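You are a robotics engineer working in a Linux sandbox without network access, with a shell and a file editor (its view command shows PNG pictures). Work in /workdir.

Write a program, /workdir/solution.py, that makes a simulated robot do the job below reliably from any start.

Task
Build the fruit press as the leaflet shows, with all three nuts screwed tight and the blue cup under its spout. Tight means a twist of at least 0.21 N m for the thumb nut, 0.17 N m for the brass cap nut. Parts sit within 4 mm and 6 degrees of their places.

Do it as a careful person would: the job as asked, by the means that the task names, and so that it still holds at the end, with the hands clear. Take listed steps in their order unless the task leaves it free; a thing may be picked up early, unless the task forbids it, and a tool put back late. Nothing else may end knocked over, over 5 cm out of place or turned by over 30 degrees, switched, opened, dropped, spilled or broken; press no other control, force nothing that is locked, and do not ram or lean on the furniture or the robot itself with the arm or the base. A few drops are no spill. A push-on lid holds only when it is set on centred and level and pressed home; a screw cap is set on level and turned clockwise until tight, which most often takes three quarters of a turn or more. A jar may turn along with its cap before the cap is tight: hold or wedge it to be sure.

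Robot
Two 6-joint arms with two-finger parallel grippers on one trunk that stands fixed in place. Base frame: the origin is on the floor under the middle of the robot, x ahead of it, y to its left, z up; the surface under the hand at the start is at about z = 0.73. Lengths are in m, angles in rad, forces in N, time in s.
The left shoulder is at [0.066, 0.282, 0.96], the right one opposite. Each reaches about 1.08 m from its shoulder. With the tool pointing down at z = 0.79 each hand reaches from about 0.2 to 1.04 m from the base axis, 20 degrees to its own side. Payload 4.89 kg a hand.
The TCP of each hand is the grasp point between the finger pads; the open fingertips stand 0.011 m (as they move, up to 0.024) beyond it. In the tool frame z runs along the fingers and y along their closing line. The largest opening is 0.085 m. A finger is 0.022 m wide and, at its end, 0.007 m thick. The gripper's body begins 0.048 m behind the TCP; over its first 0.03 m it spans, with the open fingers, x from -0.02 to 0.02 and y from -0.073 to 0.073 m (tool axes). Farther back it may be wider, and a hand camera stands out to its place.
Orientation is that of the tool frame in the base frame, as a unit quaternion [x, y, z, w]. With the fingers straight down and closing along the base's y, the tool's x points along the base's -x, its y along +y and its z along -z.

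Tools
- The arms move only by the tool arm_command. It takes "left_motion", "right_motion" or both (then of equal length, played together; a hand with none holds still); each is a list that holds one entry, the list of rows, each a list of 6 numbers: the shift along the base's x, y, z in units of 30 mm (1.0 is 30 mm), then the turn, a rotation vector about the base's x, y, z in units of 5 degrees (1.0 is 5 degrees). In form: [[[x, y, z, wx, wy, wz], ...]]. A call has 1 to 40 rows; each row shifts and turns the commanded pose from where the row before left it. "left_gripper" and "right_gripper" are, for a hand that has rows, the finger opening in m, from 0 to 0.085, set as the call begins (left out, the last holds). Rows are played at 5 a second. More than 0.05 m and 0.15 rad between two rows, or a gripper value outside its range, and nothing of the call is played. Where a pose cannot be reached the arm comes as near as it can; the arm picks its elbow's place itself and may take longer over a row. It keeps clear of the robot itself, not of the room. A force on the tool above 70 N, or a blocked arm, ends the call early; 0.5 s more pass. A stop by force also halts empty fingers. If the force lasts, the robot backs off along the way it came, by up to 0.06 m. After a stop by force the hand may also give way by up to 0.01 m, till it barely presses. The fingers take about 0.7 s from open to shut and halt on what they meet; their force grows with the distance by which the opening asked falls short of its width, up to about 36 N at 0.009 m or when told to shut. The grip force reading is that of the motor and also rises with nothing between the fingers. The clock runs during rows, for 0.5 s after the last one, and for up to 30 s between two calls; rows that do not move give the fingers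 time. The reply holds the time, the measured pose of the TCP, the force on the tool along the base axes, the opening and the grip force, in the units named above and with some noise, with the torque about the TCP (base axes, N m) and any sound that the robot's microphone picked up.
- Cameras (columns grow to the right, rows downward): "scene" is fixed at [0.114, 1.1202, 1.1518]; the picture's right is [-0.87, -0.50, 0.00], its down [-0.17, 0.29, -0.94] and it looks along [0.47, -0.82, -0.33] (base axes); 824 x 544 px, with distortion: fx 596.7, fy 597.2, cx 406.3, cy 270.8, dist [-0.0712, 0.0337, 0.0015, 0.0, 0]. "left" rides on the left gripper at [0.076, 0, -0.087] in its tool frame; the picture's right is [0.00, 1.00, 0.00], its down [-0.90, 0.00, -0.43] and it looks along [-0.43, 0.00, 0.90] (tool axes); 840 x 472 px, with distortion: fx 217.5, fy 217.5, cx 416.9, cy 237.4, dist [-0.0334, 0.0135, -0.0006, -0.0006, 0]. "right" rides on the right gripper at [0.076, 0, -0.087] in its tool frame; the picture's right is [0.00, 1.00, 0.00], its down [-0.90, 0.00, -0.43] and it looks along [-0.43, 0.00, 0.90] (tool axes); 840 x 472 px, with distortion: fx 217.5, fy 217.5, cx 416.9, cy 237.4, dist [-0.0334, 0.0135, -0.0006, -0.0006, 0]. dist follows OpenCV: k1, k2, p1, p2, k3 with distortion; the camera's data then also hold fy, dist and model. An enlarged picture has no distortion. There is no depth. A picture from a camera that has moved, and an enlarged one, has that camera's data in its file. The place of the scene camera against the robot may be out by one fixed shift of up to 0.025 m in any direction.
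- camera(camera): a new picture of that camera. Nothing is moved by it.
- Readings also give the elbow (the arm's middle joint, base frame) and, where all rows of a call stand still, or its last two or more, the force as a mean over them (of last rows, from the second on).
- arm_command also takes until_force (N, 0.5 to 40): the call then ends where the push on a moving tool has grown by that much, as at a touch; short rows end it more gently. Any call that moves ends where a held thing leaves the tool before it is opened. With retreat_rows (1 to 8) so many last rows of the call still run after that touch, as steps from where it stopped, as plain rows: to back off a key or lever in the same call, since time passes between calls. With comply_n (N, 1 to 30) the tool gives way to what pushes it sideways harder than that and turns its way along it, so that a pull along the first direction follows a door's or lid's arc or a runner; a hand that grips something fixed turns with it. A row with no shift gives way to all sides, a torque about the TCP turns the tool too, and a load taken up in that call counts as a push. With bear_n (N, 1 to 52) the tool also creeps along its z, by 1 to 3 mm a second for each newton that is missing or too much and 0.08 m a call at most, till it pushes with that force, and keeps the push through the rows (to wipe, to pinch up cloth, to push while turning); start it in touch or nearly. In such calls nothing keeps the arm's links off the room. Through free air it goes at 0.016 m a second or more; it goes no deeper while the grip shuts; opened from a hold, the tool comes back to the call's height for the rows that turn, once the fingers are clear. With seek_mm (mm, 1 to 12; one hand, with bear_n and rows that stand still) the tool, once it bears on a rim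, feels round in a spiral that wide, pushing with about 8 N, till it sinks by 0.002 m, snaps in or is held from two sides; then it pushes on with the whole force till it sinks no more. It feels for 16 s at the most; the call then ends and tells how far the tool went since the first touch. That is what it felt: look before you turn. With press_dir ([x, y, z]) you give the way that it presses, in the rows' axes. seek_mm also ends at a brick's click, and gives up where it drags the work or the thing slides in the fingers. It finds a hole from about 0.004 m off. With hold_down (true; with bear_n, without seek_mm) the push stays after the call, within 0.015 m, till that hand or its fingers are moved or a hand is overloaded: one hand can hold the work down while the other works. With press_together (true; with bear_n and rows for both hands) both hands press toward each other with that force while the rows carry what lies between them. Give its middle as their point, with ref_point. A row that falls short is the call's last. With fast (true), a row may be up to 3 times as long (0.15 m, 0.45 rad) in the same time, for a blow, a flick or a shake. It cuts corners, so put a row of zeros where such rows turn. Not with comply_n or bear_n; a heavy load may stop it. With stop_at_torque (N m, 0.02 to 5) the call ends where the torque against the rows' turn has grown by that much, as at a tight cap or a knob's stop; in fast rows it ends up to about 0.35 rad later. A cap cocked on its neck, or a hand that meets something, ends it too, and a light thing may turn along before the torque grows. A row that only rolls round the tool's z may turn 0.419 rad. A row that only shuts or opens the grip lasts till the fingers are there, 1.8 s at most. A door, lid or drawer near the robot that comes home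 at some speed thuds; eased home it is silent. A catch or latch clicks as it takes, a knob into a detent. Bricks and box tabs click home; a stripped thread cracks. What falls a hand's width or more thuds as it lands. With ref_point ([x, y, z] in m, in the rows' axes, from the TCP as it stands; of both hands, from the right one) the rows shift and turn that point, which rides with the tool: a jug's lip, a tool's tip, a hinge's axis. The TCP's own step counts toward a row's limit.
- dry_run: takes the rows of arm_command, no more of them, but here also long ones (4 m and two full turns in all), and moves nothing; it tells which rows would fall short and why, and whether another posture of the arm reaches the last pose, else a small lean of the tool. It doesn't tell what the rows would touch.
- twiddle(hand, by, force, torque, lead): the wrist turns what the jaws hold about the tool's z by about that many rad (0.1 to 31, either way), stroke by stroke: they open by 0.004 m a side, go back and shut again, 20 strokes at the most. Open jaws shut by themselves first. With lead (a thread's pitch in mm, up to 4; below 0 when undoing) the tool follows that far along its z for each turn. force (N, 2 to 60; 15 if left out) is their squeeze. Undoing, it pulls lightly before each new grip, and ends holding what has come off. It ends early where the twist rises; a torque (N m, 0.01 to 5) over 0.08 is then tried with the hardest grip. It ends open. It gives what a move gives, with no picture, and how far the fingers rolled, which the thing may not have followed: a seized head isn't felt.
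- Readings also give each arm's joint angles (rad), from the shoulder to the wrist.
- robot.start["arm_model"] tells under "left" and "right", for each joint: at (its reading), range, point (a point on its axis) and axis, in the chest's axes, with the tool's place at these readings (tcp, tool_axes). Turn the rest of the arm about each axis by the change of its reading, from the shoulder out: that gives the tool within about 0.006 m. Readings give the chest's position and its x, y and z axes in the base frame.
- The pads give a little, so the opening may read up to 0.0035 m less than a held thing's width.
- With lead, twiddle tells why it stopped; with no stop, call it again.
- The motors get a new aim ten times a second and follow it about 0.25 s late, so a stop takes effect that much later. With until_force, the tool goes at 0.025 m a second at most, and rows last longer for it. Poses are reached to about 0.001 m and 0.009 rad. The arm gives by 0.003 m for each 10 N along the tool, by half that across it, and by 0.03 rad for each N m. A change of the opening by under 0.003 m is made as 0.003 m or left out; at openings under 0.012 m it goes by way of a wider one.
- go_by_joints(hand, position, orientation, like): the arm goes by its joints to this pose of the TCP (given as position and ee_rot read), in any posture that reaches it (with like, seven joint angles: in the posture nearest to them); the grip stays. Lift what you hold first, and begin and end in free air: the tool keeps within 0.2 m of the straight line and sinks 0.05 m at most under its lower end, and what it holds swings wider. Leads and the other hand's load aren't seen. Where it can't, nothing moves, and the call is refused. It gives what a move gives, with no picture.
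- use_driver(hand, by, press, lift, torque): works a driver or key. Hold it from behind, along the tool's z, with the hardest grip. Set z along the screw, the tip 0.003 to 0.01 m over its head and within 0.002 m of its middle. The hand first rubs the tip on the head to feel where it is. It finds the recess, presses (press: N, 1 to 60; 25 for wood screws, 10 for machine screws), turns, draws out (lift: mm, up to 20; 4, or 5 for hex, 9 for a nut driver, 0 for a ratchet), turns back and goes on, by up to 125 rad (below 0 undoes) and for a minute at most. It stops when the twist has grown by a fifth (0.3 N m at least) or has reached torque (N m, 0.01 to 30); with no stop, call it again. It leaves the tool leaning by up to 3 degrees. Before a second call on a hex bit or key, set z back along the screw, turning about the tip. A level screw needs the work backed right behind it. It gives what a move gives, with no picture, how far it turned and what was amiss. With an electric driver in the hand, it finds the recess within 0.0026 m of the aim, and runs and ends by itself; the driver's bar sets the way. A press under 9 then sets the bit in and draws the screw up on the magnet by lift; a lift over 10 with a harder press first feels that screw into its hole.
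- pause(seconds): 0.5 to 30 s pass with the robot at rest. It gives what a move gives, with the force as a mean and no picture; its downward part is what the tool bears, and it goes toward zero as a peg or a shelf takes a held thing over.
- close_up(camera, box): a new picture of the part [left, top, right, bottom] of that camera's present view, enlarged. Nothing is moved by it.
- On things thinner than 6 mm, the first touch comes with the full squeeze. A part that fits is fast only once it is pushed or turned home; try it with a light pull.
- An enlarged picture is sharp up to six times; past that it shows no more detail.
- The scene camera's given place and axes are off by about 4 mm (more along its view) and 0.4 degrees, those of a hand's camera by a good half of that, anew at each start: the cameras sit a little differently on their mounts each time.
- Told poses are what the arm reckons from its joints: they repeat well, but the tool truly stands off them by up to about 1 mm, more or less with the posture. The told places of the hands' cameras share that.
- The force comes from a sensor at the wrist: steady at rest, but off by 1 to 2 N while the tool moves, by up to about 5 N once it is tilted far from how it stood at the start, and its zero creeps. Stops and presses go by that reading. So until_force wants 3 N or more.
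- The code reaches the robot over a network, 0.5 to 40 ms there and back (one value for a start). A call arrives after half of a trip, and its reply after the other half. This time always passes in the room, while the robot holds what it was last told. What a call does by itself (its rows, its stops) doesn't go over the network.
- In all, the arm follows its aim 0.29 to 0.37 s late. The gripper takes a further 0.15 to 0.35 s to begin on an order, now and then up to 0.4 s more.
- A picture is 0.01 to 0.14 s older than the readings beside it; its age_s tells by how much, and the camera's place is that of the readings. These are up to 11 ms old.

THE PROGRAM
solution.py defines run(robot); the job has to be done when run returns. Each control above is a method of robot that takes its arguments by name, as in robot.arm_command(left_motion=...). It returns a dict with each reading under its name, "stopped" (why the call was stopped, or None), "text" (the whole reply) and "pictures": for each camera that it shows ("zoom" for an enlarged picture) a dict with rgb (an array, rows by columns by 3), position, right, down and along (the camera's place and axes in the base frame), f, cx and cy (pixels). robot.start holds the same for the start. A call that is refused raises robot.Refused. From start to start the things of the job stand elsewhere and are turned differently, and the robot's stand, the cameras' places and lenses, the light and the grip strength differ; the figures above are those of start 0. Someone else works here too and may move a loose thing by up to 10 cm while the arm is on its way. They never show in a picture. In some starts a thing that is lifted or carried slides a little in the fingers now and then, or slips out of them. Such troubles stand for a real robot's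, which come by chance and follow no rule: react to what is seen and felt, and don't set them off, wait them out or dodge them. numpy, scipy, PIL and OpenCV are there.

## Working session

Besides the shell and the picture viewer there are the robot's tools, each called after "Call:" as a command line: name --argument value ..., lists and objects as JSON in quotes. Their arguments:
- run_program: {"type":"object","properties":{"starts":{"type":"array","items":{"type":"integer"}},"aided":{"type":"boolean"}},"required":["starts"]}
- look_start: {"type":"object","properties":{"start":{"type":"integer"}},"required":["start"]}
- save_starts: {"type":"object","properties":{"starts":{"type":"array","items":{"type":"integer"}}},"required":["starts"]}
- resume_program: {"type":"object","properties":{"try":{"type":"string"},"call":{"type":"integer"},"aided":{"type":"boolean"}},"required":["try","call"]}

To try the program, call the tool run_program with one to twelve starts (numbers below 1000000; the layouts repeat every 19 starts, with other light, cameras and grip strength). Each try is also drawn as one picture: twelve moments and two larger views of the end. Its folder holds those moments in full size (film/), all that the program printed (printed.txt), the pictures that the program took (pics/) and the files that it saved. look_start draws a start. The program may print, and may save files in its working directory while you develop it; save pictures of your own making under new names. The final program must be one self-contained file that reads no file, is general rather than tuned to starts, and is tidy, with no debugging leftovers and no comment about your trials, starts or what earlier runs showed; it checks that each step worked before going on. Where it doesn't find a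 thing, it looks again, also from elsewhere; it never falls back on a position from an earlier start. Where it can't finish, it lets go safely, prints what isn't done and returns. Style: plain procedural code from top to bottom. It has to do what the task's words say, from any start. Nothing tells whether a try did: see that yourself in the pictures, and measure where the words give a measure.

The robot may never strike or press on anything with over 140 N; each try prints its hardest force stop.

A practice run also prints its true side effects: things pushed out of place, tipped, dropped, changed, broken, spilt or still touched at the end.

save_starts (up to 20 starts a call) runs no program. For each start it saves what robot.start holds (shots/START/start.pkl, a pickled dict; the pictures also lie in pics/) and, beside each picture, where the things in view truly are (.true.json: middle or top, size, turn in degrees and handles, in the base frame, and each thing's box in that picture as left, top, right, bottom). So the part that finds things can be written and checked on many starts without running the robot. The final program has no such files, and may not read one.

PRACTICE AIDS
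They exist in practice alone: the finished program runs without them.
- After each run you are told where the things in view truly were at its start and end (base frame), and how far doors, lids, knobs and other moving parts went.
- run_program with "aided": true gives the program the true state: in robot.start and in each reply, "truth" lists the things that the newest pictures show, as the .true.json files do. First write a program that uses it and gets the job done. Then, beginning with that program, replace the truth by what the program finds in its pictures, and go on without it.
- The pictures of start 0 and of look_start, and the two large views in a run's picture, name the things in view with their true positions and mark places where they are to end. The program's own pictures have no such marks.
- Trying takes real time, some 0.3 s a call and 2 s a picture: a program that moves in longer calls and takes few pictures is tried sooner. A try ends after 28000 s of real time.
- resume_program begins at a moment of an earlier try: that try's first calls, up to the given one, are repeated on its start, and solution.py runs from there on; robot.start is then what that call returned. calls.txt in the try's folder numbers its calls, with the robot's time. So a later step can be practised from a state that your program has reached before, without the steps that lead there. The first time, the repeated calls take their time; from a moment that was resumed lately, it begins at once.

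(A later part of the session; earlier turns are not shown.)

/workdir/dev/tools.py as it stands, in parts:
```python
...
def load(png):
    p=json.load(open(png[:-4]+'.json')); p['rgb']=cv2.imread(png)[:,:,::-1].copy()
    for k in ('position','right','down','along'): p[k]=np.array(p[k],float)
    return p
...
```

```bash
cd /workdir; ls; ls src dev runs; wc -l src/*; cat src/00_head.py src/10_geometry.py
```

```text
dev
m.png
m1.png
m2.png
m3.png
pics
runs
shots
solution.py
src
start0
dev:
D17.pkl
L17.pkl
base0.py
draw.py
eng.py
fitL.py
fitR.py
mont.py
shapefit.py
t_search.py
tools.py

runs:
002_start0
003_start4
004_start4
005_start4
006_start17
007_start17
008_start17

src:
00_head.py
10_geometry.py
20_parts.py
30_vision.py
35_search.py
   30 src/00_head.py
  118 src/10_geometry.py
  105 src/20_parts.py
  143 src/30_vision.py
   82 src/35_search.py
  478 total
"""Builds the fruit press in the leaflet's order, finding every part with the hand cameras.

Poses are 4 x 4 frames in the base frame (m, rad). A part's frame has its origin under its middle; the stand's x runs
along its posts and its -y through the gap for the spout."""
from functools import lru_cache

import cv2
import numpy as np
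from numpy.linalg import inv, norm
from scipy.spatial import ConvexHull
from scipy.spatial.transform import Rotation

HANDS = ("left", "right")
SIDE = {"left": 1, "right": -1}
OPEN = 0.085

STATE = {"table": 0.73}  # the robot, its last reply and the table's height
AIM = {}                 # hand: the commanded pose
BASE = {}                # hand: the point where the arm's base axis meets its shoulder's height
LENS = {}                # hand: the camera's wide picture, for its lens data
CAMERA = {}              # hand: the camera's told pose in the tool frame
MOUNT = {}               # hand: the calibrated correction to that pose
WORLD = {}               # name: pose of each part that is not in a hand
HELD = {}                # hand: (name, pose in the tool frame)


class Setback(Exception):
    """A step did not work out and may be tried again."""


# ---------------------------------------------------------------- frames

def frame(position=(0, 0, 0), yaw=0.0):
    """A level frame at this position, turned by yaw about the vertical."""
    T = np.eye(4)
    T[:2, :2] = [[np.cos(yaw), -np.sin(yaw)], [np.sin(yaw), np.cos(yaw)]]
    T[:3, 3] = position
    return T


def twist(x):
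    """The frame for a shift x[:3] and a rotation vector x[3:6]."""
    T = frame(x[:3])
    T[:3, :3] = cv2.Rodrigues(np.array(x[3:6], float))[0]
    return T


def shifted(T, dx=0.0, dy=0.0, dz=0.0):
    return frame((dx, dy, dz)) @ T


def apply(T, points):
    return np.asarray(points, float) @ T[:3, :3].T + T[:3, 3]


def yaw_of(T):
    return np.arctan2(T[1, 0] - T[0, 1], T[0, 0] + T[1, 1])


def tilt_of(T):
    return np.arccos(np.clip(T[2, 2], -1, 1))


def turn_between(A, B):
    return Rotation.from_matrix(B[:3, :3] @ A[:3, :3].T).as_rotvec()


def wrap(angle, period=2 * np.pi):
    return (angle + period / 2) % period - period / 2


def apart(A, B):
    """Level distance between two frames."""
    return norm(A[:2, 3] - B[:2, 3])


# ---------------------------------------------------------------- shapes, as unions of convex solids (mm)

def lathe(profile, x=0.0, y=0.0, sides=36, phase=0.0):
    """Corners of a convex solid of revolution; profile lists (radius, height)."""
    a = np.radians(phase) + np.arange(sides) * 2 * np.pi / sides
    return np.vstack([np.c_[x + r * np.cos(a), y + r * np.sin(a), a * 0 + z] for r, z in profile])


def rod(radius, z0, z1, x=0.0, y=0.0, sides=36):
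    return lathe([(radius, z0), (radius, z1)], x, y, sides)


def block(x0, x1, y0, y1, z0, z1):
    return np.array([(x, y, z) for x in (x0, x1) for y in (y0, y1) for z in (z0, z1)], float)


def turned(points, degrees):
    return apply(frame(yaw=np.radians(degrees)), points)


def wall(profile, angles, x=0.0):
    """A ring's segments between these angles; profile is its convex cross-section."""
    section = np.array([(r, 0, z) for r, z in profile], float)
    return [np.vstack([turned(section, a), turned(section, b)]) + (x, 0, 0) for a, b in zip(angles, angles[1:])]


def tube(r0, r1, z0, z1, angles, x=0.0):
    return wall([(r0, z0), (r1, z0), (r1, z1), (r0, z1)], angles, x)


def hull_of(points):
    hull = ConvexHull(points)
    planes = hull.equations[np.unique(hull.equations.round(5), axis=0, return_index=True)[1]]
    middle = (points.min(0) + points.max(0)) / 2
    return hull, (planes, middle, norm(points - middle, axis=1).max())


def shape(solids, spacing, plain=()):
    """Points along the outer edges of the solids; the plain solids hide edges but have none."""
    corners = [np.asarray(s, float) / 1000 for s in list(solids) + list(plain)]
    hulls, bodies = zip(*map(hull_of, corners))
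    rows = []
    for k, hull in enumerate(hulls[:len(solids)]):
        normals = hull.equations[:, :3]
        for i, (triangle, neighbours) in enumerate(zip(hull.simplices, hull.neighbors)):
            for c, j in enumerate(neighbours):
                if j > i and normals[i] @ normals[j] < 0.9999:
                    a, b = corners[k][np.delete(triangle, c)]
                    count = max(1, int(round(norm(b - a) * 1000 / spacing)))
                    rows += [np.r_[a + (b - a) * (m + 0.5) / count, (b - a) / norm(b - a), normals[i], normals[j], k]
                             for m in range(count)]
    rows = np.array(rows).reshape(-1, 13)
    for k, (planes, _, _) in enumerate(bodies):
        rows = rows[(rows[:, 12] == k) | ((rows[:, :3] @ planes[:, :3].T + planes[:, 3]).max(1) > 5e-5)]
    return {"points": rows[:, :3], "tangents": rows[:, 3:6], "n1": rows[:, 6:9], "n2": rows[:, 9:12],
            "bodies": bodies, "solids": corners, "corners": np.vstack(corners)}


def hidden(points, eye, bodies):
    """Which points the convex bodies hide from the eye."""
    rays = eye - points
    out = np.zeros(len(points), bool)
    for planes, middle, radius in bodies:
        t = np.clip(((middle - points) * rays).sum(1) / (rays * rays).sum(1), 0, 1)
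        near = np.flatnonzero(~out & (norm(points + t[:, None] * rays - middle, axis=1) < radius))
        if len(near):
            height = points[near] @ planes[:, :3].T + planes[:, 3]
            slope = rays[near] @ planes[:, :3].T
            t = -height / np.where(np.abs(slope) < 1e-12, 1e-12, slope)
            out[near] = np.where(slope <= -1e-12, t, 0).max(1) < np.where(slope > -1e-12, t, 1).min(1)
    return out
```

```bash
cd /workdir; cat src/20_parts.py src/30_vision.py src/35_search.py
```

```text
# ---------------------------------------------------------------- the parts

POST_X, POST_TOP, STUD_TOP, PLATE_TOP = 106, 200, 232, 69
PAN_FLOOR, SLOT_FLOOR, SLOT_RADIUS = 3, 4, 49.4
CUP_OUT = 125
TRAY_TOP = 0.005


def arc(count, start=0, end=360):
    return np.linspace(start, end, count + 1)


def stand_shape():
    solids = [np.vstack([rod(29, 57, PLATE_TOP, x, y, 24) for x in (-98.5, 98.5) for y in (-60.5, 60.5)])]
    solids += tube(78, 86.3, PLATE_TOP, 79.5, arc(28, -79, 259))
    for x in (-POST_X, POST_X):
        solids += [rod(12, PLATE_TOP, 78, x), rod(8, 78, POST_TOP, x), rod(3.9, POST_TOP, 226, x, sides=16),
                   lathe([(3.2, 226), (3.2, STUD_TOP - 1), (2.2, STUD_TOP)], x, sides=16)]
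    return shape(solids, 5)


def pan_shape():
    solids = wall([(73.5, 0), (76.5, 0), (78, 22), (75.3, 22)], arc(26, -80.5, 260.5))
    solids += [block(x - 1.3, x + 1.3, -119.7, -76, 0, 12) for x in (-11.1, 11.1)]
    solids += [turned(block(-12, 12, 60.2, 66.3, PAN_FLOOR, 12), 72 * k) for k in range(5)]
    return shape(solids, 4, [rod(73, 0, PAN_FLOOR), block(-9.7, 9.7, -119.7, -74, 0, PAN_FLOOR)])


def floor_shape():
    k = 1 / np.cos(np.pi / 10)
    solids = wall([(54.2 * k, 0), (59.9 * k, 0), (59.9 * k, 21), (56 * k, 21), (54.2 * k, 17)], arc(10))
    solids.append(lathe([(44.7 * k, 0), (44.7 * k, 19.5), (43.7 * k, 21)], sides=10))
    dividers = [turned(np.array([(x, y * s, z) for x, y in ((47, 0.8), (56, 4)) for s in (-1, 1) for z in (0, 20.5)]), a)
                for a in range(0, 360, 36)]
    return shape(solids, 4, dividers + [lathe([(55 * k, 0), (55 * k, SLOT_FLOOR)], sides=10)])


def bar_shape():
    solids = [block(-96, 96, -9, 9, 2, 17.6), rod(17.9, 0, 28), rod(7.2, 28, 68.5, sides=24), rod(11, 68.5, 72.5),
              lathe([(7.5, 72.5), (7.5, 86.3), (5.3, 88.2)], sides=4), rod(2.8, 88.2, 100, sides=16)]
    for x in (-POST_X, POST_X):
        solids += tube(4.6, 13.9, 0, 20.3, arc(24), x)
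    return shape(solids, 3)


def wheel_shape():
    ball = lathe([(3.7, 0.4), (8, 4.8), (8, 12.2), (3.7, 16.4)], 50, sides=12)
    spoke = rod(4.4, 14, 44, sides=12)[:, ::-1] + (0, 0, 8.4)
    return shape(tube(8.1, 18.9, 0, 16.5, arc(4)) + [turned(s, 90 * k) for k in range(4) for s in (ball, spoke)], 3)


def part(model, colour, level, symmetry):
    """level: height (mm) of the outline that is searched for; symmetry: equal turns in a circle, 0 if round."""
    return dict(model, colour=colour, level=level / 1000, symmetry=symmetry)


PARTS = {
    "stand": part(stand_shape(), "red", PLATE_TOP, 2),
    "cup": part(shape(wall([(25, 0), (28.9, 54), (25.7, 54), (22, 0)], arc(36)), 4, [rod(23, 0, 3)]), "blue", 54, 0),
    "pan": part(pan_shape(), "grey", 22, 1),
    "floor": part(floor_shape(), "dark", 21, 10),
    "stave": part(shape([block(-12, 12, -4.5, 4.5, 0, 88)], 3), "wood", 88, 2),
    "hoop": part(shape(wall([(57, 0), (61.4, 0), (61.4, 20), (45.4, 20), (45.4, 17)], arc(48)), 4), "grey", 20, 0),
    "plunger": part(shape([rod(42.5, 0, 16), lathe([(16, 16), (16, 88), (14, 90)]), rod(11.9, 90, 91)], 4),
                    "wood", 16, 0),
    "crossbar": part(bar_shape(), "red", 19, 2),
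    "thumb nut": part(shape([lathe([(13.6, 5.5), (13.6, 18.5), (12, 20.5)]), rod(8, 0, 5.5)], 2), "dark", 18, 0),
    "handwheel": part(wheel_shape(), "red or dark", 14, 4),
    "cap nut": part(shape([lathe([(12, 0), (12, 16.5), (8.5, 20.7)])], 2), "brass", 16, 0),
}
HOLDER = shape([block(-15.5, 15.5, -8, 8, 0, 22)], 4)


def kind_of(name):
    return name.rstrip(" 0123456789")


def model_of(name):
    return HOLDER if kind_of(name) == "holder" else PARTS[kind_of(name)]


def scenery(*without):
    return [(model_of(name), T) for name, T in WORLD.items() if name not in without]


def fingertip(width):
    """How far the fingertips stand beyond the TCP at this opening."""
    return np.sqrt(0.05715 ** 2 - (width / 2 - 0.0052) ** 2) - 0.0326


@lru_cache(None)
def hand_shape(width_mm):
    """The gripper with its camera, in the tool frame."""
    half, tip = width_mm / 2, fingertip(width_mm / 1000) * 1000
    elbow = 64 + half * 0.28
    finger = [block(-11, 11, half, half + 7, tip - 38, tip), block(-11, 11, half + 6, half + 13, tip - 42, tip - 6),
              np.vstack([block(-19, 19, half, half + 29, tip - 52, tip - 41), block(-19, 19, 5, elbow, -98, tip - 85)])]
    body = np.vstack([block(-19, 19, -18, 18, -60, -48), block(-19, 19, -42, 42, -105, -78)])
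    return shape([], 1, finger + [f * (1, -1, 1) for f in finger] + [body, rod(39, -200, -97, sides=12),
                                                                   block(-54, -30, -25, 25, -128, -81)])


CAMERA_BODY = shape([], 1, [block(59, 100, -25, 25, -118, -78)])


# ---------------------------------------------------------------- fitting shapes to pictures

NUDGES = [twist(1e-5 * axis) for axis in np.eye(6)]


def camera_of(view):
    return view["told"] @ MOUNT[view["hand"]]


def pixels(view, camera, points):
    q = (points - camera[:3, 3]) @ camera[:3, :3]
    depth = np.maximum(q[..., 2], 1e-3)
    x, y = q[..., 0] / depth, q[..., 1] / depth
    if "dist" in view:
        k1, k2, p1, p2 = view["dist"][:4]
        r2 = np.minimum(x * x + y * y, 6.0)
        gain = 1 + k1 * r2 + k2 * r2 * r2
        x, y = x * gain + 2 * p1 * x * y + p2 * (r2 + 2 * x * x), y * gain + p1 * (r2 + 2 * y * y) + 2 * p2 * x * y
    return np.stack([view["cx"] + view["f"] * x, view["cy"] + view.get("fy", view["f"]) * y], -1)


def visible_edges(view, model, T, others):
    """Indices of the model's edge points that this view should show."""
    camera = camera_of(view)
    eye = apply(inv(T), camera[:3, 3])
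    P, n1, n2 = model["points"], model["n1"], model["n2"]
    rays = (eye - P) / norm(eye - P, axis=1)[:, None]
    f1, f2 = (rays * n1).sum(1), (rays * n2).sum(1)
    drawn = (f1 * f2 < 0) | ((f1 > 0) & (f2 > 0) & ((n1 * n2).sum(1) < 0.85))
    drawn &= np.abs((rays * model["tangents"]).sum(1)) < 0.95
    drawn &= apply(T, P)[:, 2] > STATE["table"] + TRAY_TOP + 0.003
    uv = pixels(view, camera, apply(T, P))
    rows, columns = view["rgb"].shape[:2]
    index = np.flatnonzero(drawn & (uv > 5).all(1) & (uv < (columns - 6, rows - 6)).all(1))
    lifted = P[index] + 1e-4 * (n1 + n2)[index]
    keep = ~hidden(lifted, eye, model["bodies"])
    for other, W in list(others) + view["fingers"]:
        keep[keep] = ~hidden(apply(inv(W) @ T, lifted[keep]), apply(inv(W), camera[:3, 3]), other["bodies"])
    return index[keep]


def edge_candidates(view, uv, normals, step):
    """The strongest colour edges along each normal: their offsets in pixels and their weights."""
    blur = round(max(0.8, 0.6 * step) * 2) / 2
    if blur not in view["blurred"]:
        view["blurred"][blur] = cv2.GaussianBlur(view["rgb"].astype(np.float32), (0, 0), blur)
    offsets = np.arange(-15, 16) * step
    profile = 0
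    for side in (-2.0, 0.0, 2.0):
        at = uv[:, None] + offsets[None, :, None] * normals[:, None] + side * (normals[:, ::-1] * (1, -1))[:, None]
        profile = profile + cv2.remap(view["blurred"][blur], at.astype(np.float32), None, cv2.INTER_LINEAR,
                                      borderMode=cv2.BORDER_REPLICATE) / 3
    change = profile[:, 2:] - profile[:, :-2]
    slope = norm(change - 0.5 * change.mean(2, keepdims=True), axis=2) / (profile[:, 1:-1].mean(2) + 60)
    before, here, after = slope[:, :-2], slope[:, 1:-1], slope[:, 2:]
    peaks = np.where((here > before) & (here >= after), here, 0)
    exact = offsets[2:-2] + step * 0.5 * (after - before) / np.maximum(2 * here - before - after, 1e-9)
    best = np.argsort(-peaks, axis=1)[:, :4]
    strength = np.take_along_axis(peaks, best, 1)
    weights = strength ** 3 / (strength ** 3 + 0.03 ** 3) * np.sqrt(strength / (strength[:, :1] + 1e-9))
    return np.where(strength > 0, np.take_along_axis(exact, best, 1), 0), weights


def measure_edges(view, points, tangents, reach):
    """Looks for edges within reach (m) across these world points."""
    camera = camera_of(view)
    uv = pixels(view, camera, points)
    along = pixels(view, camera, points + 1e-4 * tangents) - uv
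    normals = along[:, ::-1] * (1, -1) / (norm(along, axis=1)[:, None] + 1e-12)
    scale = view["f"] / np.median((points - camera[:3, 3]) @ camera[:3, 2])
    step = max(0.6, reach * scale / 12)
    return (uv, normals, step, scale) + edge_candidates(view, uv, normals, step)


def solve_edges(jacobian, offsets, weights, widths, prior, x):
    """The step that lays the most points on edges, each point choosing softly among its candidates."""
    dx = np.zeros(len(x))
    for shrink in (1.0, 1.0, 0.7, 0.7, 0.5, 0.5, 0.35, 0.35):
        width = np.maximum(widths * shrink, 0.9)[:, None]
        w = weights * np.exp(-0.5 * ((offsets - (jacobian @ dx)[:, None]) / width) ** 2)
        w = w / (w.sum(1, keepdims=True) + 0.25) / width ** 2
        H = (jacobian * w.sum(1)[:, None]).T @ jacobian + np.diag(prior ** -2.0)
        dx = np.linalg.solve(H, jacobian.T @ (w * offsets).sum(1) - x / prior ** 2)
    return dx


def fit_all(views, things, slack, reaches, others=(), mount=None):
    """Adjusts the poses of things, a list of (model, pose), and with mount that hand's camera too.

    slack gives how far a pose may move along and about its own axes; returns the poses and their scores."""
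    count = 6 * len(things)
    prior = np.maximum(np.r_[np.tile(slack, len(things)), [0.002] * 3 + [0.004] * 3], 1e-7)
    x = np.zeros(count + 6)
    first_mount = MOUNT[mount] if mount else None
    poses = [T for _, T in things]
    for reach in reaches:
        blocks = []
        for view in views:
            camera = camera_of(view)
            for k, (model, _) in enumerate(things):
                T = poses[k]
                rest = [(m, W) for j, ((m, _), W) in enumerate(zip(things, poses)) if j != k]
                index = visible_edges(view, model, T, list(others) + rest)
                if len(index) < 6:
                    continue
                P = model["points"][index]
                uv, normals, step, _, offsets, weights = measure_edges(
                    view, apply(T, P), model["tangents"][index] @ T[:3, :3].T, reach)
                J = np.zeros((len(P), len(x)))
                for i, nudge in enumerate(NUDGES):
                    if slack[i]:
                        J[:, 6 * k + i] = ((pixels(view, camera, apply(T @ nudge, P)) - uv) * normals).sum(1) / 1e-5
                    if mount:
                        J[:, count + i] = ((pixels(view, camera @ nudge, apply(T, P)) - uv) * normals).sum(1) / 1e-5
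                blocks.append((J, offsets, weights, np.full(len(P), 5 * step if step > 0.6 else 2.0)))
        if not blocks:
            return poses, [0.0] * len(things)
        x += solve_edges(*map(np.concatenate, zip(*blocks)), prior, x)
        poses = [T @ twist(x[6 * k:6 * k + 6]) for k, (_, T) in enumerate(things)]
        if mount:
            MOUNT[mount] = first_mount @ twist(x[count:])
    placed = [(model, T) for (model, _), T in zip(things, poses)]
    return poses, [score(views, *placed[k], list(others) + placed[:k] + placed[k + 1:]) for k in range(len(placed))]


def fit(views, model, T, slack, reaches, others=()):
    poses, scores = fit_all(views, [(model, T)], slack, reaches, others)
    return poses[0], scores[0]


def score(views, model, T, others=()):
    """The share of the model's visible edge points that lie on an edge in the pictures."""
    hits = [np.zeros(0)]
    for view in views:
        index = visible_edges(view, model, T, others)
        if len(index) >= 6:
            _, _, _, scale, offsets, weights = measure_edges(
                view, apply(T, model["points"][index]), model["tangents"][index] @ T[:3, :3].T, 0)
            hits.append((weights * np.exp(-0.5 * (offsets / max(1.0, 0.0003 * scale)) ** 2)).max(1))
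    hits = np.concatenate(hits)
    return hits.sum() / (len(hits) + 5)


# ---------------------------------------------------------------- searching pictures for parts

def coloured(rgb, colour):
    """How well each pixel has this colour, from 0 to 1."""
    r, g, b = np.moveaxis(np.log(rgb + 6.0), -1, 0)
    warm, yellow = r - g, g - b

    def above(value, limit, softness):
        return np.clip((value - limit) / softness + 0.5, 0, 1)

    grey = above(0.27, np.abs(warm), 0.1) * above(0.3, np.abs(yellow), 0.1)
    dark = grey * above(np.log(0.6 * np.percentile(rgb.max(-1), 90) + 6), np.maximum(r, b), 0.25)
    red = above(warm, 0.62, 0.15)
    return {"red": red, "dark": dark, "red or dark": np.maximum(red, dark), "grey": grey * (1 - 0.7 * dark),
            "blue": above(b - r, 0.45, 0.2), "brass": above(yellow, 1.0, 0.3) * (1 - red),
            "wood": above(r - b, 0.35, 0.15) * (1 - red)}[colour]


def top_view(view, middle, z, radius, cell):
    """The picture as it would lie on the level z; rows run along y and columns along x."""
    steps = np.arange(-int(radius / cell), int(radius / cell) + 1) * cell
    x, y = np.meshgrid(middle[0] + steps, middle[1] + steps)
    uv = pixels(view, camera_of(view), np.stack([x, y, x * 0 + z], -1)).astype(np.float32)
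    rgb = cv2.remap(cv2.GaussianBlur(view["rgb"].astype(np.float32), (0, 0), 0.7), uv, None, cv2.INTER_LINEAR,
                    borderMode=cv2.BORDER_REPLICATE)
    return rgb, x, y, (uv > 0).all(-1) & (uv < view["rgb"].shape[1::-1]).all(-1)


def edge_field(rgb):
    """Edge directions as doubled angles, with a strength that saturates."""
    smooth = cv2.GaussianBlur(rgb, (0, 0), 0.8)
    gx, gy = (cv2.Sobel(smooth, -1, dx, 1 - dx) / (8 * smooth.mean(2, keepdims=True) + 480) for dx in (1, 0))
    c, s = (gx * gx - gy * gy).sum(2), 2 * (gx * gy).sum(2)
    strength = np.hypot(c, s) + 0.025 ** 2
    return c / strength, s / strength


def outline_template(model, rest, level, yaw, cell):
    """The outline and the filled section of a part at this level, as correlation kernels."""
    T = frame(yaw=yaw) @ rest
    P, t = apply(T, model["points"]), model["tangents"] @ T[:3, :3].T
    upward = (model["n1"] + model["n2"]) @ T[2, :3] > -0.01
    keep = (np.abs(P[:, 2] - level) < 0.0045) & (np.abs(t[:, 2]) < 0.3) & upward
    half = int(np.abs(P[keep, :2]).max() / cell) + 3
    column, row = (np.round(P[keep, :2] / cell).astype(int) + half).T
    angle = 2 * np.arctan2(t[keep, 0], -t[keep, 1])
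    kernels = np.zeros((3, 2 * half + 1, 2 * half + 1), np.float32)
    np.add.at(kernels[0], (row, column), np.cos(angle) / keep.sum())
    np.add.at(kernels[1], (row, column), np.sin(angle) / keep.sum())
    for corners in model["solids"]:
        Q = apply(T, corners)
        if abs(Q[:, 2].max() - level) < 0.0045:
            cv2.fillConvexPoly(kernels[2], cv2.convexHull(np.round(Q[:, :2] / cell).astype(np.int32) + half), 1)
    kernels[2] /= kernels[2].sum()
    return kernels


def search(view, model, middle, radius, foot, count, rest=np.eye(4), level=None, symmetry=None):
    """The likeliest poses of a part that rests on the height foot, within radius of middle."""
    level = model["level"] if level is None else level
    symmetry = model["symmetry"] if symmetry is None else symmetry
    size = norm(apply(rest, model["corners"])[:, :2], axis=1).max()
    cell = 0.001 if size < 0.03 else 0.0015 if size < 0.07 else 0.002
    rgb, x, y, seen = top_view(view, middle, foot + level, radius + size, cell)
    fields = [f * seen for f in edge_field(rgb) + (coloured(rgb, model["colour"]).astype(np.float32),)]
    turns = int(2 * np.pi / symmetry * size / cell / 2.5) + 1 if symmetry else 1
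    best, best_yaw = np.full(x.shape, -1.0), np.zeros(x.shape)
    for yaw in np.arange(turns) * 2 * np.pi / max(symmetry, 1) / turns:
        c, s, fill = (cv2.filter2D(f, -1, k, borderType=cv2.BORDER_CONSTANT)
                      for f, k in zip(fields, outline_template(model, rest, level, yaw, cell)))
        value = (c + s + 0.2) * np.clip(fill / 0.7, 0, 1)
        best_yaw[value > best] = yaw
        best = np.maximum(best, value)
    best[np.hypot(x - middle[0], y - middle[1]) > radius] = -1
    found = []
    while len(found) < count and best.max() > 0.3:
        at = np.unravel_index(best.argmax(), best.shape)
        found.append((frame((x[at], y[at], foot), best_yaw[at]) @ rest, best[at]))
        best[np.hypot(x - x[at], y - y[at]) < max(0.012, size / 4)] = -1
    return found
```

```bash
cd /workdir; cat dev/eng.py dev/draw.py dev/t_search.py dev/base0.py dev/tools.py dev/mont.py; nproc; free -g
```

```text
import sys; sys.path.insert(0,'/workdir/dev')
from tools import *
for f in sorted(glob.glob('/workdir/src/[0-8]*.py')): exec(compile(open(f).read(),f,'exec'))
MOUNT.update({'left':np.eye(4),'right':np.eye(4)})
def note(*a): print(*a)
def mkview(p,hand=None):
    v=dict(p); T=np.eye(4); T[:3,:3]=Rotation.from_matrix(np.c_[p['right'],p['down'],p['along']]).as_matrix(); T[:3,3]=p['position']
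    v['told']=T; v['blurred']={}; v['fingers']=[]
    if hand: v['hand']=hand
    return v
exec(open('/workdir/dev/draw.py').read())
def overlay(v,things,others=(),sc=1,gain=0.7,crop=True):
    im=np.clip(255*(v['rgb'][:,:,::-1]/255.)**gain,0,255).astype(np.uint8)
    im=cv2.resize(im,None,fx=sc,fy=sc,interpolation=cv2.INTER_CUBIC); al=[np.zeros((0,2))]
    for k,(m,T) in enumerate(things):
        idx=visible_edges(v,m,T,list(others)+things[:k]+things[k+1:])
        uv=(pixels(v,camera_of(v),apply(T,m['points'][idx]))+0.5)*sc-0.5; al.append(uv)
        for u in uv: cv2.circle(im,(int(u[0]*8),int(u[1]*8)),7,(0,255,0),-1,cv2.LINE_AA,3)
    al=np.vstack(al)
    if crop and len(al):
        a=np.maximum(al.min(0)-20,0).astype(int); b=(al.max(0)+20).astype(int); im=im[a[1]:b[1],a[0]:b[0]]
    return im
def sidecut(v,T,half,z0,z1,res=1e-4,gain=0.7):
    c=camera_of(v); d=T[:3,3]-c[:3,3]; e=np.array([-d[1],d[0],0]); e/=norm(e)
    U,V=np.meshgrid(np.arange(-half,half+1e-9,res),np.arange(z1,z0-1e-9,-res))
    P=T[:3,3]+U[...,None]*e+V[...,None]*np.array([0,0,1.])
    m=pixels(v,c,P).astype(np.float32)
    im=cv2.remap(v['rgb'][:,:,::-1],m,None,cv2.INTER_CUBIC)
    return np.clip(255*(im/255.)**gain,0,255).astype(np.uint8)
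from eng import *
import time
for i in range(19):
    t=truth(i); out=[]
    vl=mkview(load(f'/workdir/shots/{i}/pics/000_left.png'),'left'); vr=mkview(load(f'/workdir/shots/{i}/pics/000_right.png'),'right')
    c=np.array(t['fruit press stand'][0]['centre'][:2]); t0=time.time()
    for k,n in (('stand','fruit press stand'),('cup','tasting cup'),('pan','juice pan'),('floor','basket floor'),('hoop','basket hoop'),('plunger','press plunger')):
        f=search(vl,PARTS[k],c+(0,0 if k=='stand' else 0.3),0.25,0.73 if k=='stand' else 0.735,2)
        out.append(k[:4]+' '+' '.join('%.0f/%.2f'%(norm(T[:2,3]-t[n][0]['centre'][:2])*1000,s) for T,s in f))
    for k,n in (('crossbar',2),('handwheel',2),('thumb nut',3),('cap nut',2),('stave',11)):
        f=search(vr,PARTS[k],c+(0,-0.3),0.25,0.735,n)
        out.append(k[:5]+' '+' '.join('%.2f'%s for T,s in f[-3:]))
    print(i,' | '.join(out),round(time.time()-t0,1))
import numpy as np, cv2, time, os, pickle
from scipy.spatial.transform import Rotation as Rot
DOWN=Rot.from_quat([0,1,0,0])
S={}
def ori(yaw,pitch=0,roll=0):
    return Rot.from_euler('z',yaw,degrees=True)*Rot.from_euler('y',pitch,degrees=True)*Rot.from_euler('x',roll,degrees=True)*DOWN
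def pose(h):
    r=S['r']; return np.array(r[h+'_position']),Rot.from_quat(r[h+'_ee_rot'])
def move(h,p,R=None,grip=None,step=0.045,**k):
    p0,R0=pose(h)
    if R is None: R=R0
    d=np.array(p)-p0; w=(R*R0.inv()).as_rotvec()
    n=int(max(1,np.ceil(np.linalg.norm(d)/step),np.ceil(np.linalg.norm(w)/0.13)))
    row=list(d/n/0.03)+list(w/n/np.radians(5))
    a={h+'_motion':[[row]*n+[[0]*6]]}
    if grip is not None:a[h+'_gripper']=grip
    t=time.time()
    r=S['robot'].arm_command(**a,**k); S['r']=r
    p1,R1=pose(h)
    print('move',h,np.round(p,4),'err',np.round((p1-p)*1000,2),np.round((R1*R.inv()).as_rotvec()*1000,1),r['stopped'],list(r['pictures']) if 'pictures' in r else None,r['time'],round(time.time()-t,2))
    return r
def project(pic,P):
    d=np.array(P)-pic['position']
    z=d@np.array(pic['along']); x=d@np.array(pic['right'])/z; y=d@np.array(pic['down'])/z
    k=pic.get('dist',[0]*5); r2=x*x+y*y; s=1+k[0]*r2+k[1]*r2*r2
    return np.array([pic['cx']+pic['f']*x*s,pic['cy']+pic.get('fy',pic['f'])*y*s])
def zoom(h,P,half):
    pic=dict(S['robot'].start['pictures'][h])
    if h!='scene':
        p,R=pose(h); M=R.as_matrix()
        pic['position']=p+M@[0.076,0,-0.087]; pic['right']=M@[0,1,0]; pic['down']=M@[-0.9025,0,-0.4306]; pic['along']=M@[-0.4306,0,0.9025]
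    u,v=project(pic,P)
    H,W=pic['rgb'].shape[:2]; hw=half*W/H; u=np.clip(u,hw,W-hw); v=np.clip(v,half,H-half)
    box=[int(u-hw),int(v-half),int(u+hw),int(v+half)]
    t=time.time()
    r=S['robot'].close_up(camera=h,box=box)
    z=r['pictures']['zoom']
    print('zoom',box,z['f'])
    return z
import numpy as np, cv2, json, pickle, glob, sys
sys.path.insert(0,'/workdir/dev')
from mont import mont
def load(png):
    p=json.load(open(png[:-4]+'.json')); p['rgb']=cv2.imread(png)[:,:,::-1].copy()
    for k in ('position','right','down','along'): p[k]=np.array(p[k],float)
    return p
def proj(pic,P):
    d=np.asarray(P,float)-pic['position']
    z=d@pic['along']; z=np.where(z>1e-3,z,1e-3); x=d@pic['right']/z; y=d@pic['down']/z
    k=pic.get('dist',[0]*5); r2=np.minimum(x*x+y*y,6); s=1+k[0]*r2+k[1]*r2*r2
    xd=x*s+2*k[2]*x*y+k[3]*(r2+2*x*x); yd=y*s+k[2]*(r2+2*y*y)+2*k[3]*x*y
    return np.stack([pic['cx']+pic['f']*xd,pic['cy']+pic.get('fy',pic['f'])*yd],-1)
def ortho(pic,c,z,half,res,yaw=0):
    # picture right = local +x, up = local +y
    hx,hy=(half,half) if np.isscalar(half) else half
    u=np.arange(-hx,hx+1e-9,res); v=np.arange(hy,-hy-1e-9,-res)
    U,V=np.meshgrid(u,v); a=np.radians(yaw)
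    P=np.stack([c[0]+U*np.cos(a)-V*np.sin(a),c[1]+U*np.sin(a)+V*np.cos(a),U*0+z],-1)
    m=proj(pic,P).astype(np.float32)
    return cv2.remap(pic['rgb'][:,:,::-1],m[...,0],m[...,1],cv2.INTER_CUBIC)
def grid(im,res,step=0.01,col=(0,255,0)):
    h,w=im.shape[:2]; o=im.copy()
    for i in range(-40,41):
        x=int(round((w-1)/2+i*step/res)); y=int(round((h-1)/2-i*step/res))
        if 0<=x<w: cv2.line(o,(x,0),(x,h),col,1); cv2.putText(im,str(int(round(i*step*1000))),(x+1,10),0,0.35,(0,255,255),1)
        if 0<=y<h: cv2.line(o,(0,y),(w,y),col,1); cv2.putText(im,str(int(round(i*step*1000))),(1,y-1),0,0.35,(0,255,255),1)
    return cv2.addWeighted(im,0.75,o,0.25,0)
def truth(i):
    d={}
    for c in ['scene','left','right']:
        for th in json.load(open(f'/workdir/shots/{i}/pics/000_{c}.true.json'))['things']: d[(th['name'],tuple(th['centre']))]=th
    o={}
    for k,v in d.items(): o.setdefault(k[0],[]).append(v)
    return o
import sys,cv2,numpy as np,glob
def mont(ims,cols,out='/workdir/m.png',scale=1):
    h=max(i.shape[0] for i in ims); w=max(i.shape[1] for i in ims)
    ims=[cv2.copyMakeBorder(i,0,h-i.shape[0],0,w-i.shape[1],0) for i in ims]
    while len(ims)%cols: ims.append(ims[0]*0)
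    m=np.vstack([np.hstack(ims[j:j+cols]) for j in range(0,len(ims),cols)])
    if scale!=1: m=cv2.resize(m,None,fx=scale,fy=scale,interpolation=cv2.INTER_AREA)
    cv2.imwrite(out,m)
if __name__=='__main__':
    cols=int(sys.argv[1]); scale=float(sys.argv[2])
    mont([cv2.imread(f) for f in sys.argv[3:]],cols,scale=scale)
2
               total        used        free      shared  buff/cache   available
Mem:               3           0           3           0           0           3
Swap:              0           0           0
```

View /workdir/start0/pics/000_scene.png

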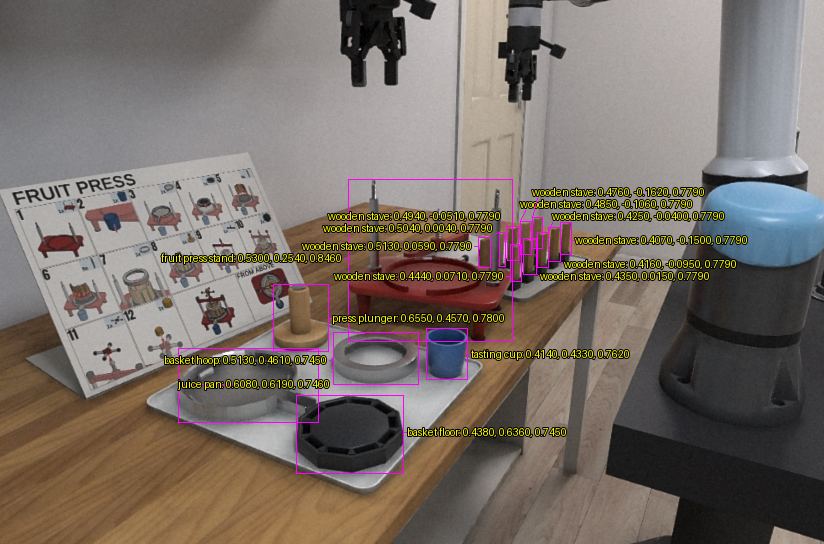

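```bash
cd /workdir; ls start0 start0/pics pics runs/008_start17 runs/008_start17/pics | head -120; cat solution.py | tail -40; python - <<'E'
import pickle
d=pickle.load(open('/workdir/shots/17/start.pkl','rb'))
for k,v in d.items():
    if k=='pictures': print(k,{c:{a:(b if a!='rgb' else b.shape) for a,b in p.items()} for c,p in v.items()})
    else: print(k,v)
E
```

```text
pics:

runs/008_start17:
calls.txt
film
film.png
log.txt
pics
printed.txt
solution.py

runs/008_start17/pics:
000_left.json
000_left.png
000_right.json
000_right.png
000_scene.json
000_scene.png

start0:
pics

start0/pics:
000_left.json
000_left.png
000_right.json
000_right.png
000_scene.json
000_scene.png
    k=pic.get('dist',[0]*5); r2=x*x+y*y; s=1+k[0]*r2+k[1]*r2*r2
    return np.array([pic['cx']+pic['f']*x*s,pic['cy']+pic.get('fy',pic['f'])*y*s])
def zoom(h,P,half):
    pic=dict(S['robot'].start['pictures'][h])
    if h!='scene':
        p,R=pose(h); M=R.as_matrix()
        pic['position']=p+M@[0.076,0,-0.087]; pic['right']=M@[0,1,0]; pic['down']=M@[-0.9025,0,-0.4306]; pic['along']=M@[-0.4306,0,0.9025]
    u,v=project(pic,P)
    H,W=pic['rgb'].shape[:2]; hw=half*W/H; u=np.clip(u,hw,W-hw); v=np.clip(v,half,H-half)
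    box=[int(u-hw),int(v-half),int(u+hw),int(v+half)]
    t=time.time()
    r=S['robot'].close_up(camera=h,box=box)
    z=r['pictures']['zoom']
    print('zoom',box,z['f'])
    return z
def raw(rows,**k):
    r=S['robot'].arm_command(left_motion=[[[x/30 for x in w[:3]]+[x/5 for x in w[3:]] for w in rows]],**k); S['r']=r
    S['c']+=np.sum(rows,0)
    p1,R1=pose('left'); print('c',np.round(S['c'],2),'p',np.round((p1-S['p0'])*1000,1),np.round((R1*S['R0'].inv()).as_rotvec()*1000,0),r['left_joint angles'])
    return r
def run(robot):
    import sys; sys.stdout=open('log.txt','w')
    S['robot']=robot; S['r']=robot.start; S['D']=[]
    Z=[0]*6
    move('left',[0.62,0.2,1.05],ori(0))
    S['p0'],S['R0']=pose('left'); S['c']=np.zeros(6)
    for i in range(14): raw([[0.25,0,0,0,0,0]])
    for i in range(8): raw([[-0.25,0,0,0,0,0]])
    for i in range(12): raw([[0,0.25,0,0,0,0]])
    for i in range(8): raw([[0,0,0,0,0,0.15]])
    for i in range(8): raw([[0,0,0,0,0.15,0]])
    print('far')
    for i in range(4): raw([[0,0,10,0,0,0],[0.25,0,-10,0,0,0],Z])
    for i in range(3): raw([[5,0,0,0,0,0],[-5,0,0,0,0,0],Z])
    for i in range(3): raw([[0,0,-2,0,0,0],Z])
    print('comply')
    for i in range(5): raw([[0.25,0,0,0,0,0]],comply_n=10)
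    print('until')
    for i in range(5): raw([[0.25,0,0,0,0,0]],until_force=10)
    sys.stdout.flush()
stopped None
text time: 0.0
left_position: [0.4989, 0.2557, 1.1151]
left_ee_rot: [0.0, 1.0, 0.0, 0.0]
left_wrist_force: [0.0, 0.0, 0.0]
left_wrist_torque: [0.0, 0.0, 0.0]
left_width: 0.0852
left_gripper_force: 0.0
left_joint angles: [0.068, -0.099, 0.0, 1.737, 1.637, 1.571, 0.068]
left_elbow: [0.017, 0.4159, 1.3831]
right_position: [0.6642, -0.2605, 1.0762]
right_ee_rot: [0.0, 1.0, 0.0, 0.0]
right_wrist_force: [0.0, 0.0, 0.0]
right_wrist_torque: [0.0, 0.0, 0.0]
right_width: 0.0852
right_gripper_force: 0.1
right_joint angles: [0.042, 0.29, 0.0, 1.405, 1.695, 1.571, 0.042]
right_elbow: [0.181, -0.408, 1.367]
chest position: [0.0001, 0.0001, 0.9601]
chest axes: [[1.0, 0.0, 0.0], [0.0, 1.0, 0.0], [0.0, 0.0, 1.0]]
time 0.0
left_position [0.4989, 0.2557, 1.1151]
left_ee_rot [0.0, 1.0, 0.0, 0.0]
left_wrist_force [0.0, 0.0, 0.0]
left_wrist_torque [0.0, 0.0, 0.0]
left_width 0.0852
left_gripper_force 0.0
left_joint angles [0.068, -0.099, 0.0, 1.737, 1.637, 1.571, 0.068]
left_elbow [0.017, 0.4159, 1.3831]
right_position [0.6642, -0.2605, 1.0762]
right_ee_rot [0.0, 1.0, 0.0, 0.0]
right_wrist_force [0.0, 0.0, 0.0]
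right_wrist_torque [0.0, 0.0, 0.0]
right_width 0.0852
right_gripper_force 0.1
right_joint angles [0.042, 0.29, 0.0, 1.405, 1.695, 1.571, 0.042]
right_elbow [0.181, -0.408, 1.367]
chest position [0.0001, 0.0001, 0.9601]
chest axes [[1.0, 0.0, 0.0], [0.0, 1.0, 0.0], [0.0, 0.0, 1.0]]
pictures {'scene': {'position': array([0.1925, 1.1752, 1.3001]), 'right': array([-0.9071, -0.4209,  0.    ]), 'down': array([-0.2066,  0.4453, -0.8712]), 'along': array([ 0.3667, -0.7903, -0.4909]), 'f': 595.0, 'cx': 406.3, 'cy': 270.8, 'fy': 595.5, 'dist': array([-0.0712,  0.0337,  0.0015,  0.    ,  0.    ]), 'model': 'radial', 'age_s': 0.121, 'rgb': (544, 824, 3)}, 'right': {'position': array([ 0.5877, -0.2602,  1.1622]), 'right': array([ 1.3e-03,  1.0e+00, -8.0e-04]), 'down': array([ 9.031e-01, -8.000e-04,  4.295e-01]), 'along': array([ 0.4295, -0.0014, -0.9031]), 'f': 217.5, 'cx': 416.9, 'cy': 237.4, 'fy': 217.5, 'dist': array([-0.0334,  0.0135, -0.0006, -0.0006,  0.    ]), 'model': 'radial', 'age_s': 0.046, 'rgb': (472, 840, 3)}, 'left': {'position': array([0.423 , 0.256 , 1.2022]), 'right': array([ 8.e-04,  1.e+00, -7.e-04]), 'down': array([ 9.029e-01, -5.000e-04,  4.298e-01]), 'along': array([ 4.298e-01, -9.000e-04, -9.029e-01]), 'f': 217.5, 'cx': 416.9, 'cy': 237.4, 'fy': 217.5, 'dist': array([-0.0334,  0.0135, -0.0006, -0.0006,  0.    ]), 'model': 'radial', 'age_s': 0.033, 'rgb': (472, 840, 3)}}
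arm_model {'left': {'at': [0.06824, -0.09931, 0.0, 1.7359, 1.63677, 1.5708, 0.06859], 'range': [[-2.96706, 2.96706], [-1.65806, 1.95477], [0.0, 0.0], [0.03491, 2.86234], [-1.15192, 4.76475], [-2.96706, 2.96706], [-3.05433, 3.05433]], 'point': [[0.06, 0.42, 0.0], [0.0506, 0.2823, 0.0], [0.0506, 0.2823, 0.0], [0.0175, 0.4159, 0.4229], [0.4077, 0.3892, 0.3971], [0.3991, 0.2625, 0.3971], [0.4989, 0.2557, 0.2971]], 'axis': [[0.0, 0.0, -1.0], [0.0682, 0.9977, 0.0], [0.0, 0.0, 0.0], [0.0682, 0.9977, 0.0], [-0.0682, -0.9977, 0.0], [0.9977, -0.0682, 0.0002], [-0.0002, 0.0, 1.0]], 'slides': [False, False, False, False, False, False, False], 'tcp': [0.4989, 0.2557, 0.1551], 'tool_axes': [[-1.0, -0.0004, -0.0002], [-0.0004, 1.0, 0.0], [0.0002, 0.0, -1.0]]}, 'right': {'at': [0.04189, 0.29025, 0.0, 1.40534, 1.69506, 1.5708, 0.04206], 'range': [[-2.96706, 2.96706], [-1.65806, 1.95477], [0.0, 0.0], [0.03491, 2.86234], [-1.15192, 4.76475], [-2.96706, 2.96706], [-3.05433, 3.05433]], 'point': [[0.06, -0.42, 0.0], [0.0542, -0.2821, 0.0], [0.0542, -0.2821, 0.0], [0.1813, -0.4079, 0.4072], [0.5699, -0.3916, 0.3584], [0.5646, -0.2648, 0.3584], [0.6644, -0.2606, 0.2583]], 'axis': [[0.0, 0.0, 1.0], [-0.0418, 0.9991, 0.0], [0.0, 0.0, 0.0], [-0.0418, 0.9991, 0.0], [0.0418, -0.9991, 0.0], [-0.9991, -0.0418, 0.0006], [-0.0006, 0.0, -1.0]], 'slides': [False, False, False, False, False, False, False], 'tcp': [0.6643, -0.2606, 0.1163], 'tool_axes': [[-1.0, 0.0001, 0.0006], [0.0001, 1.0, 0.0], [-0.0006, 0.0, -1.0]]}}
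```

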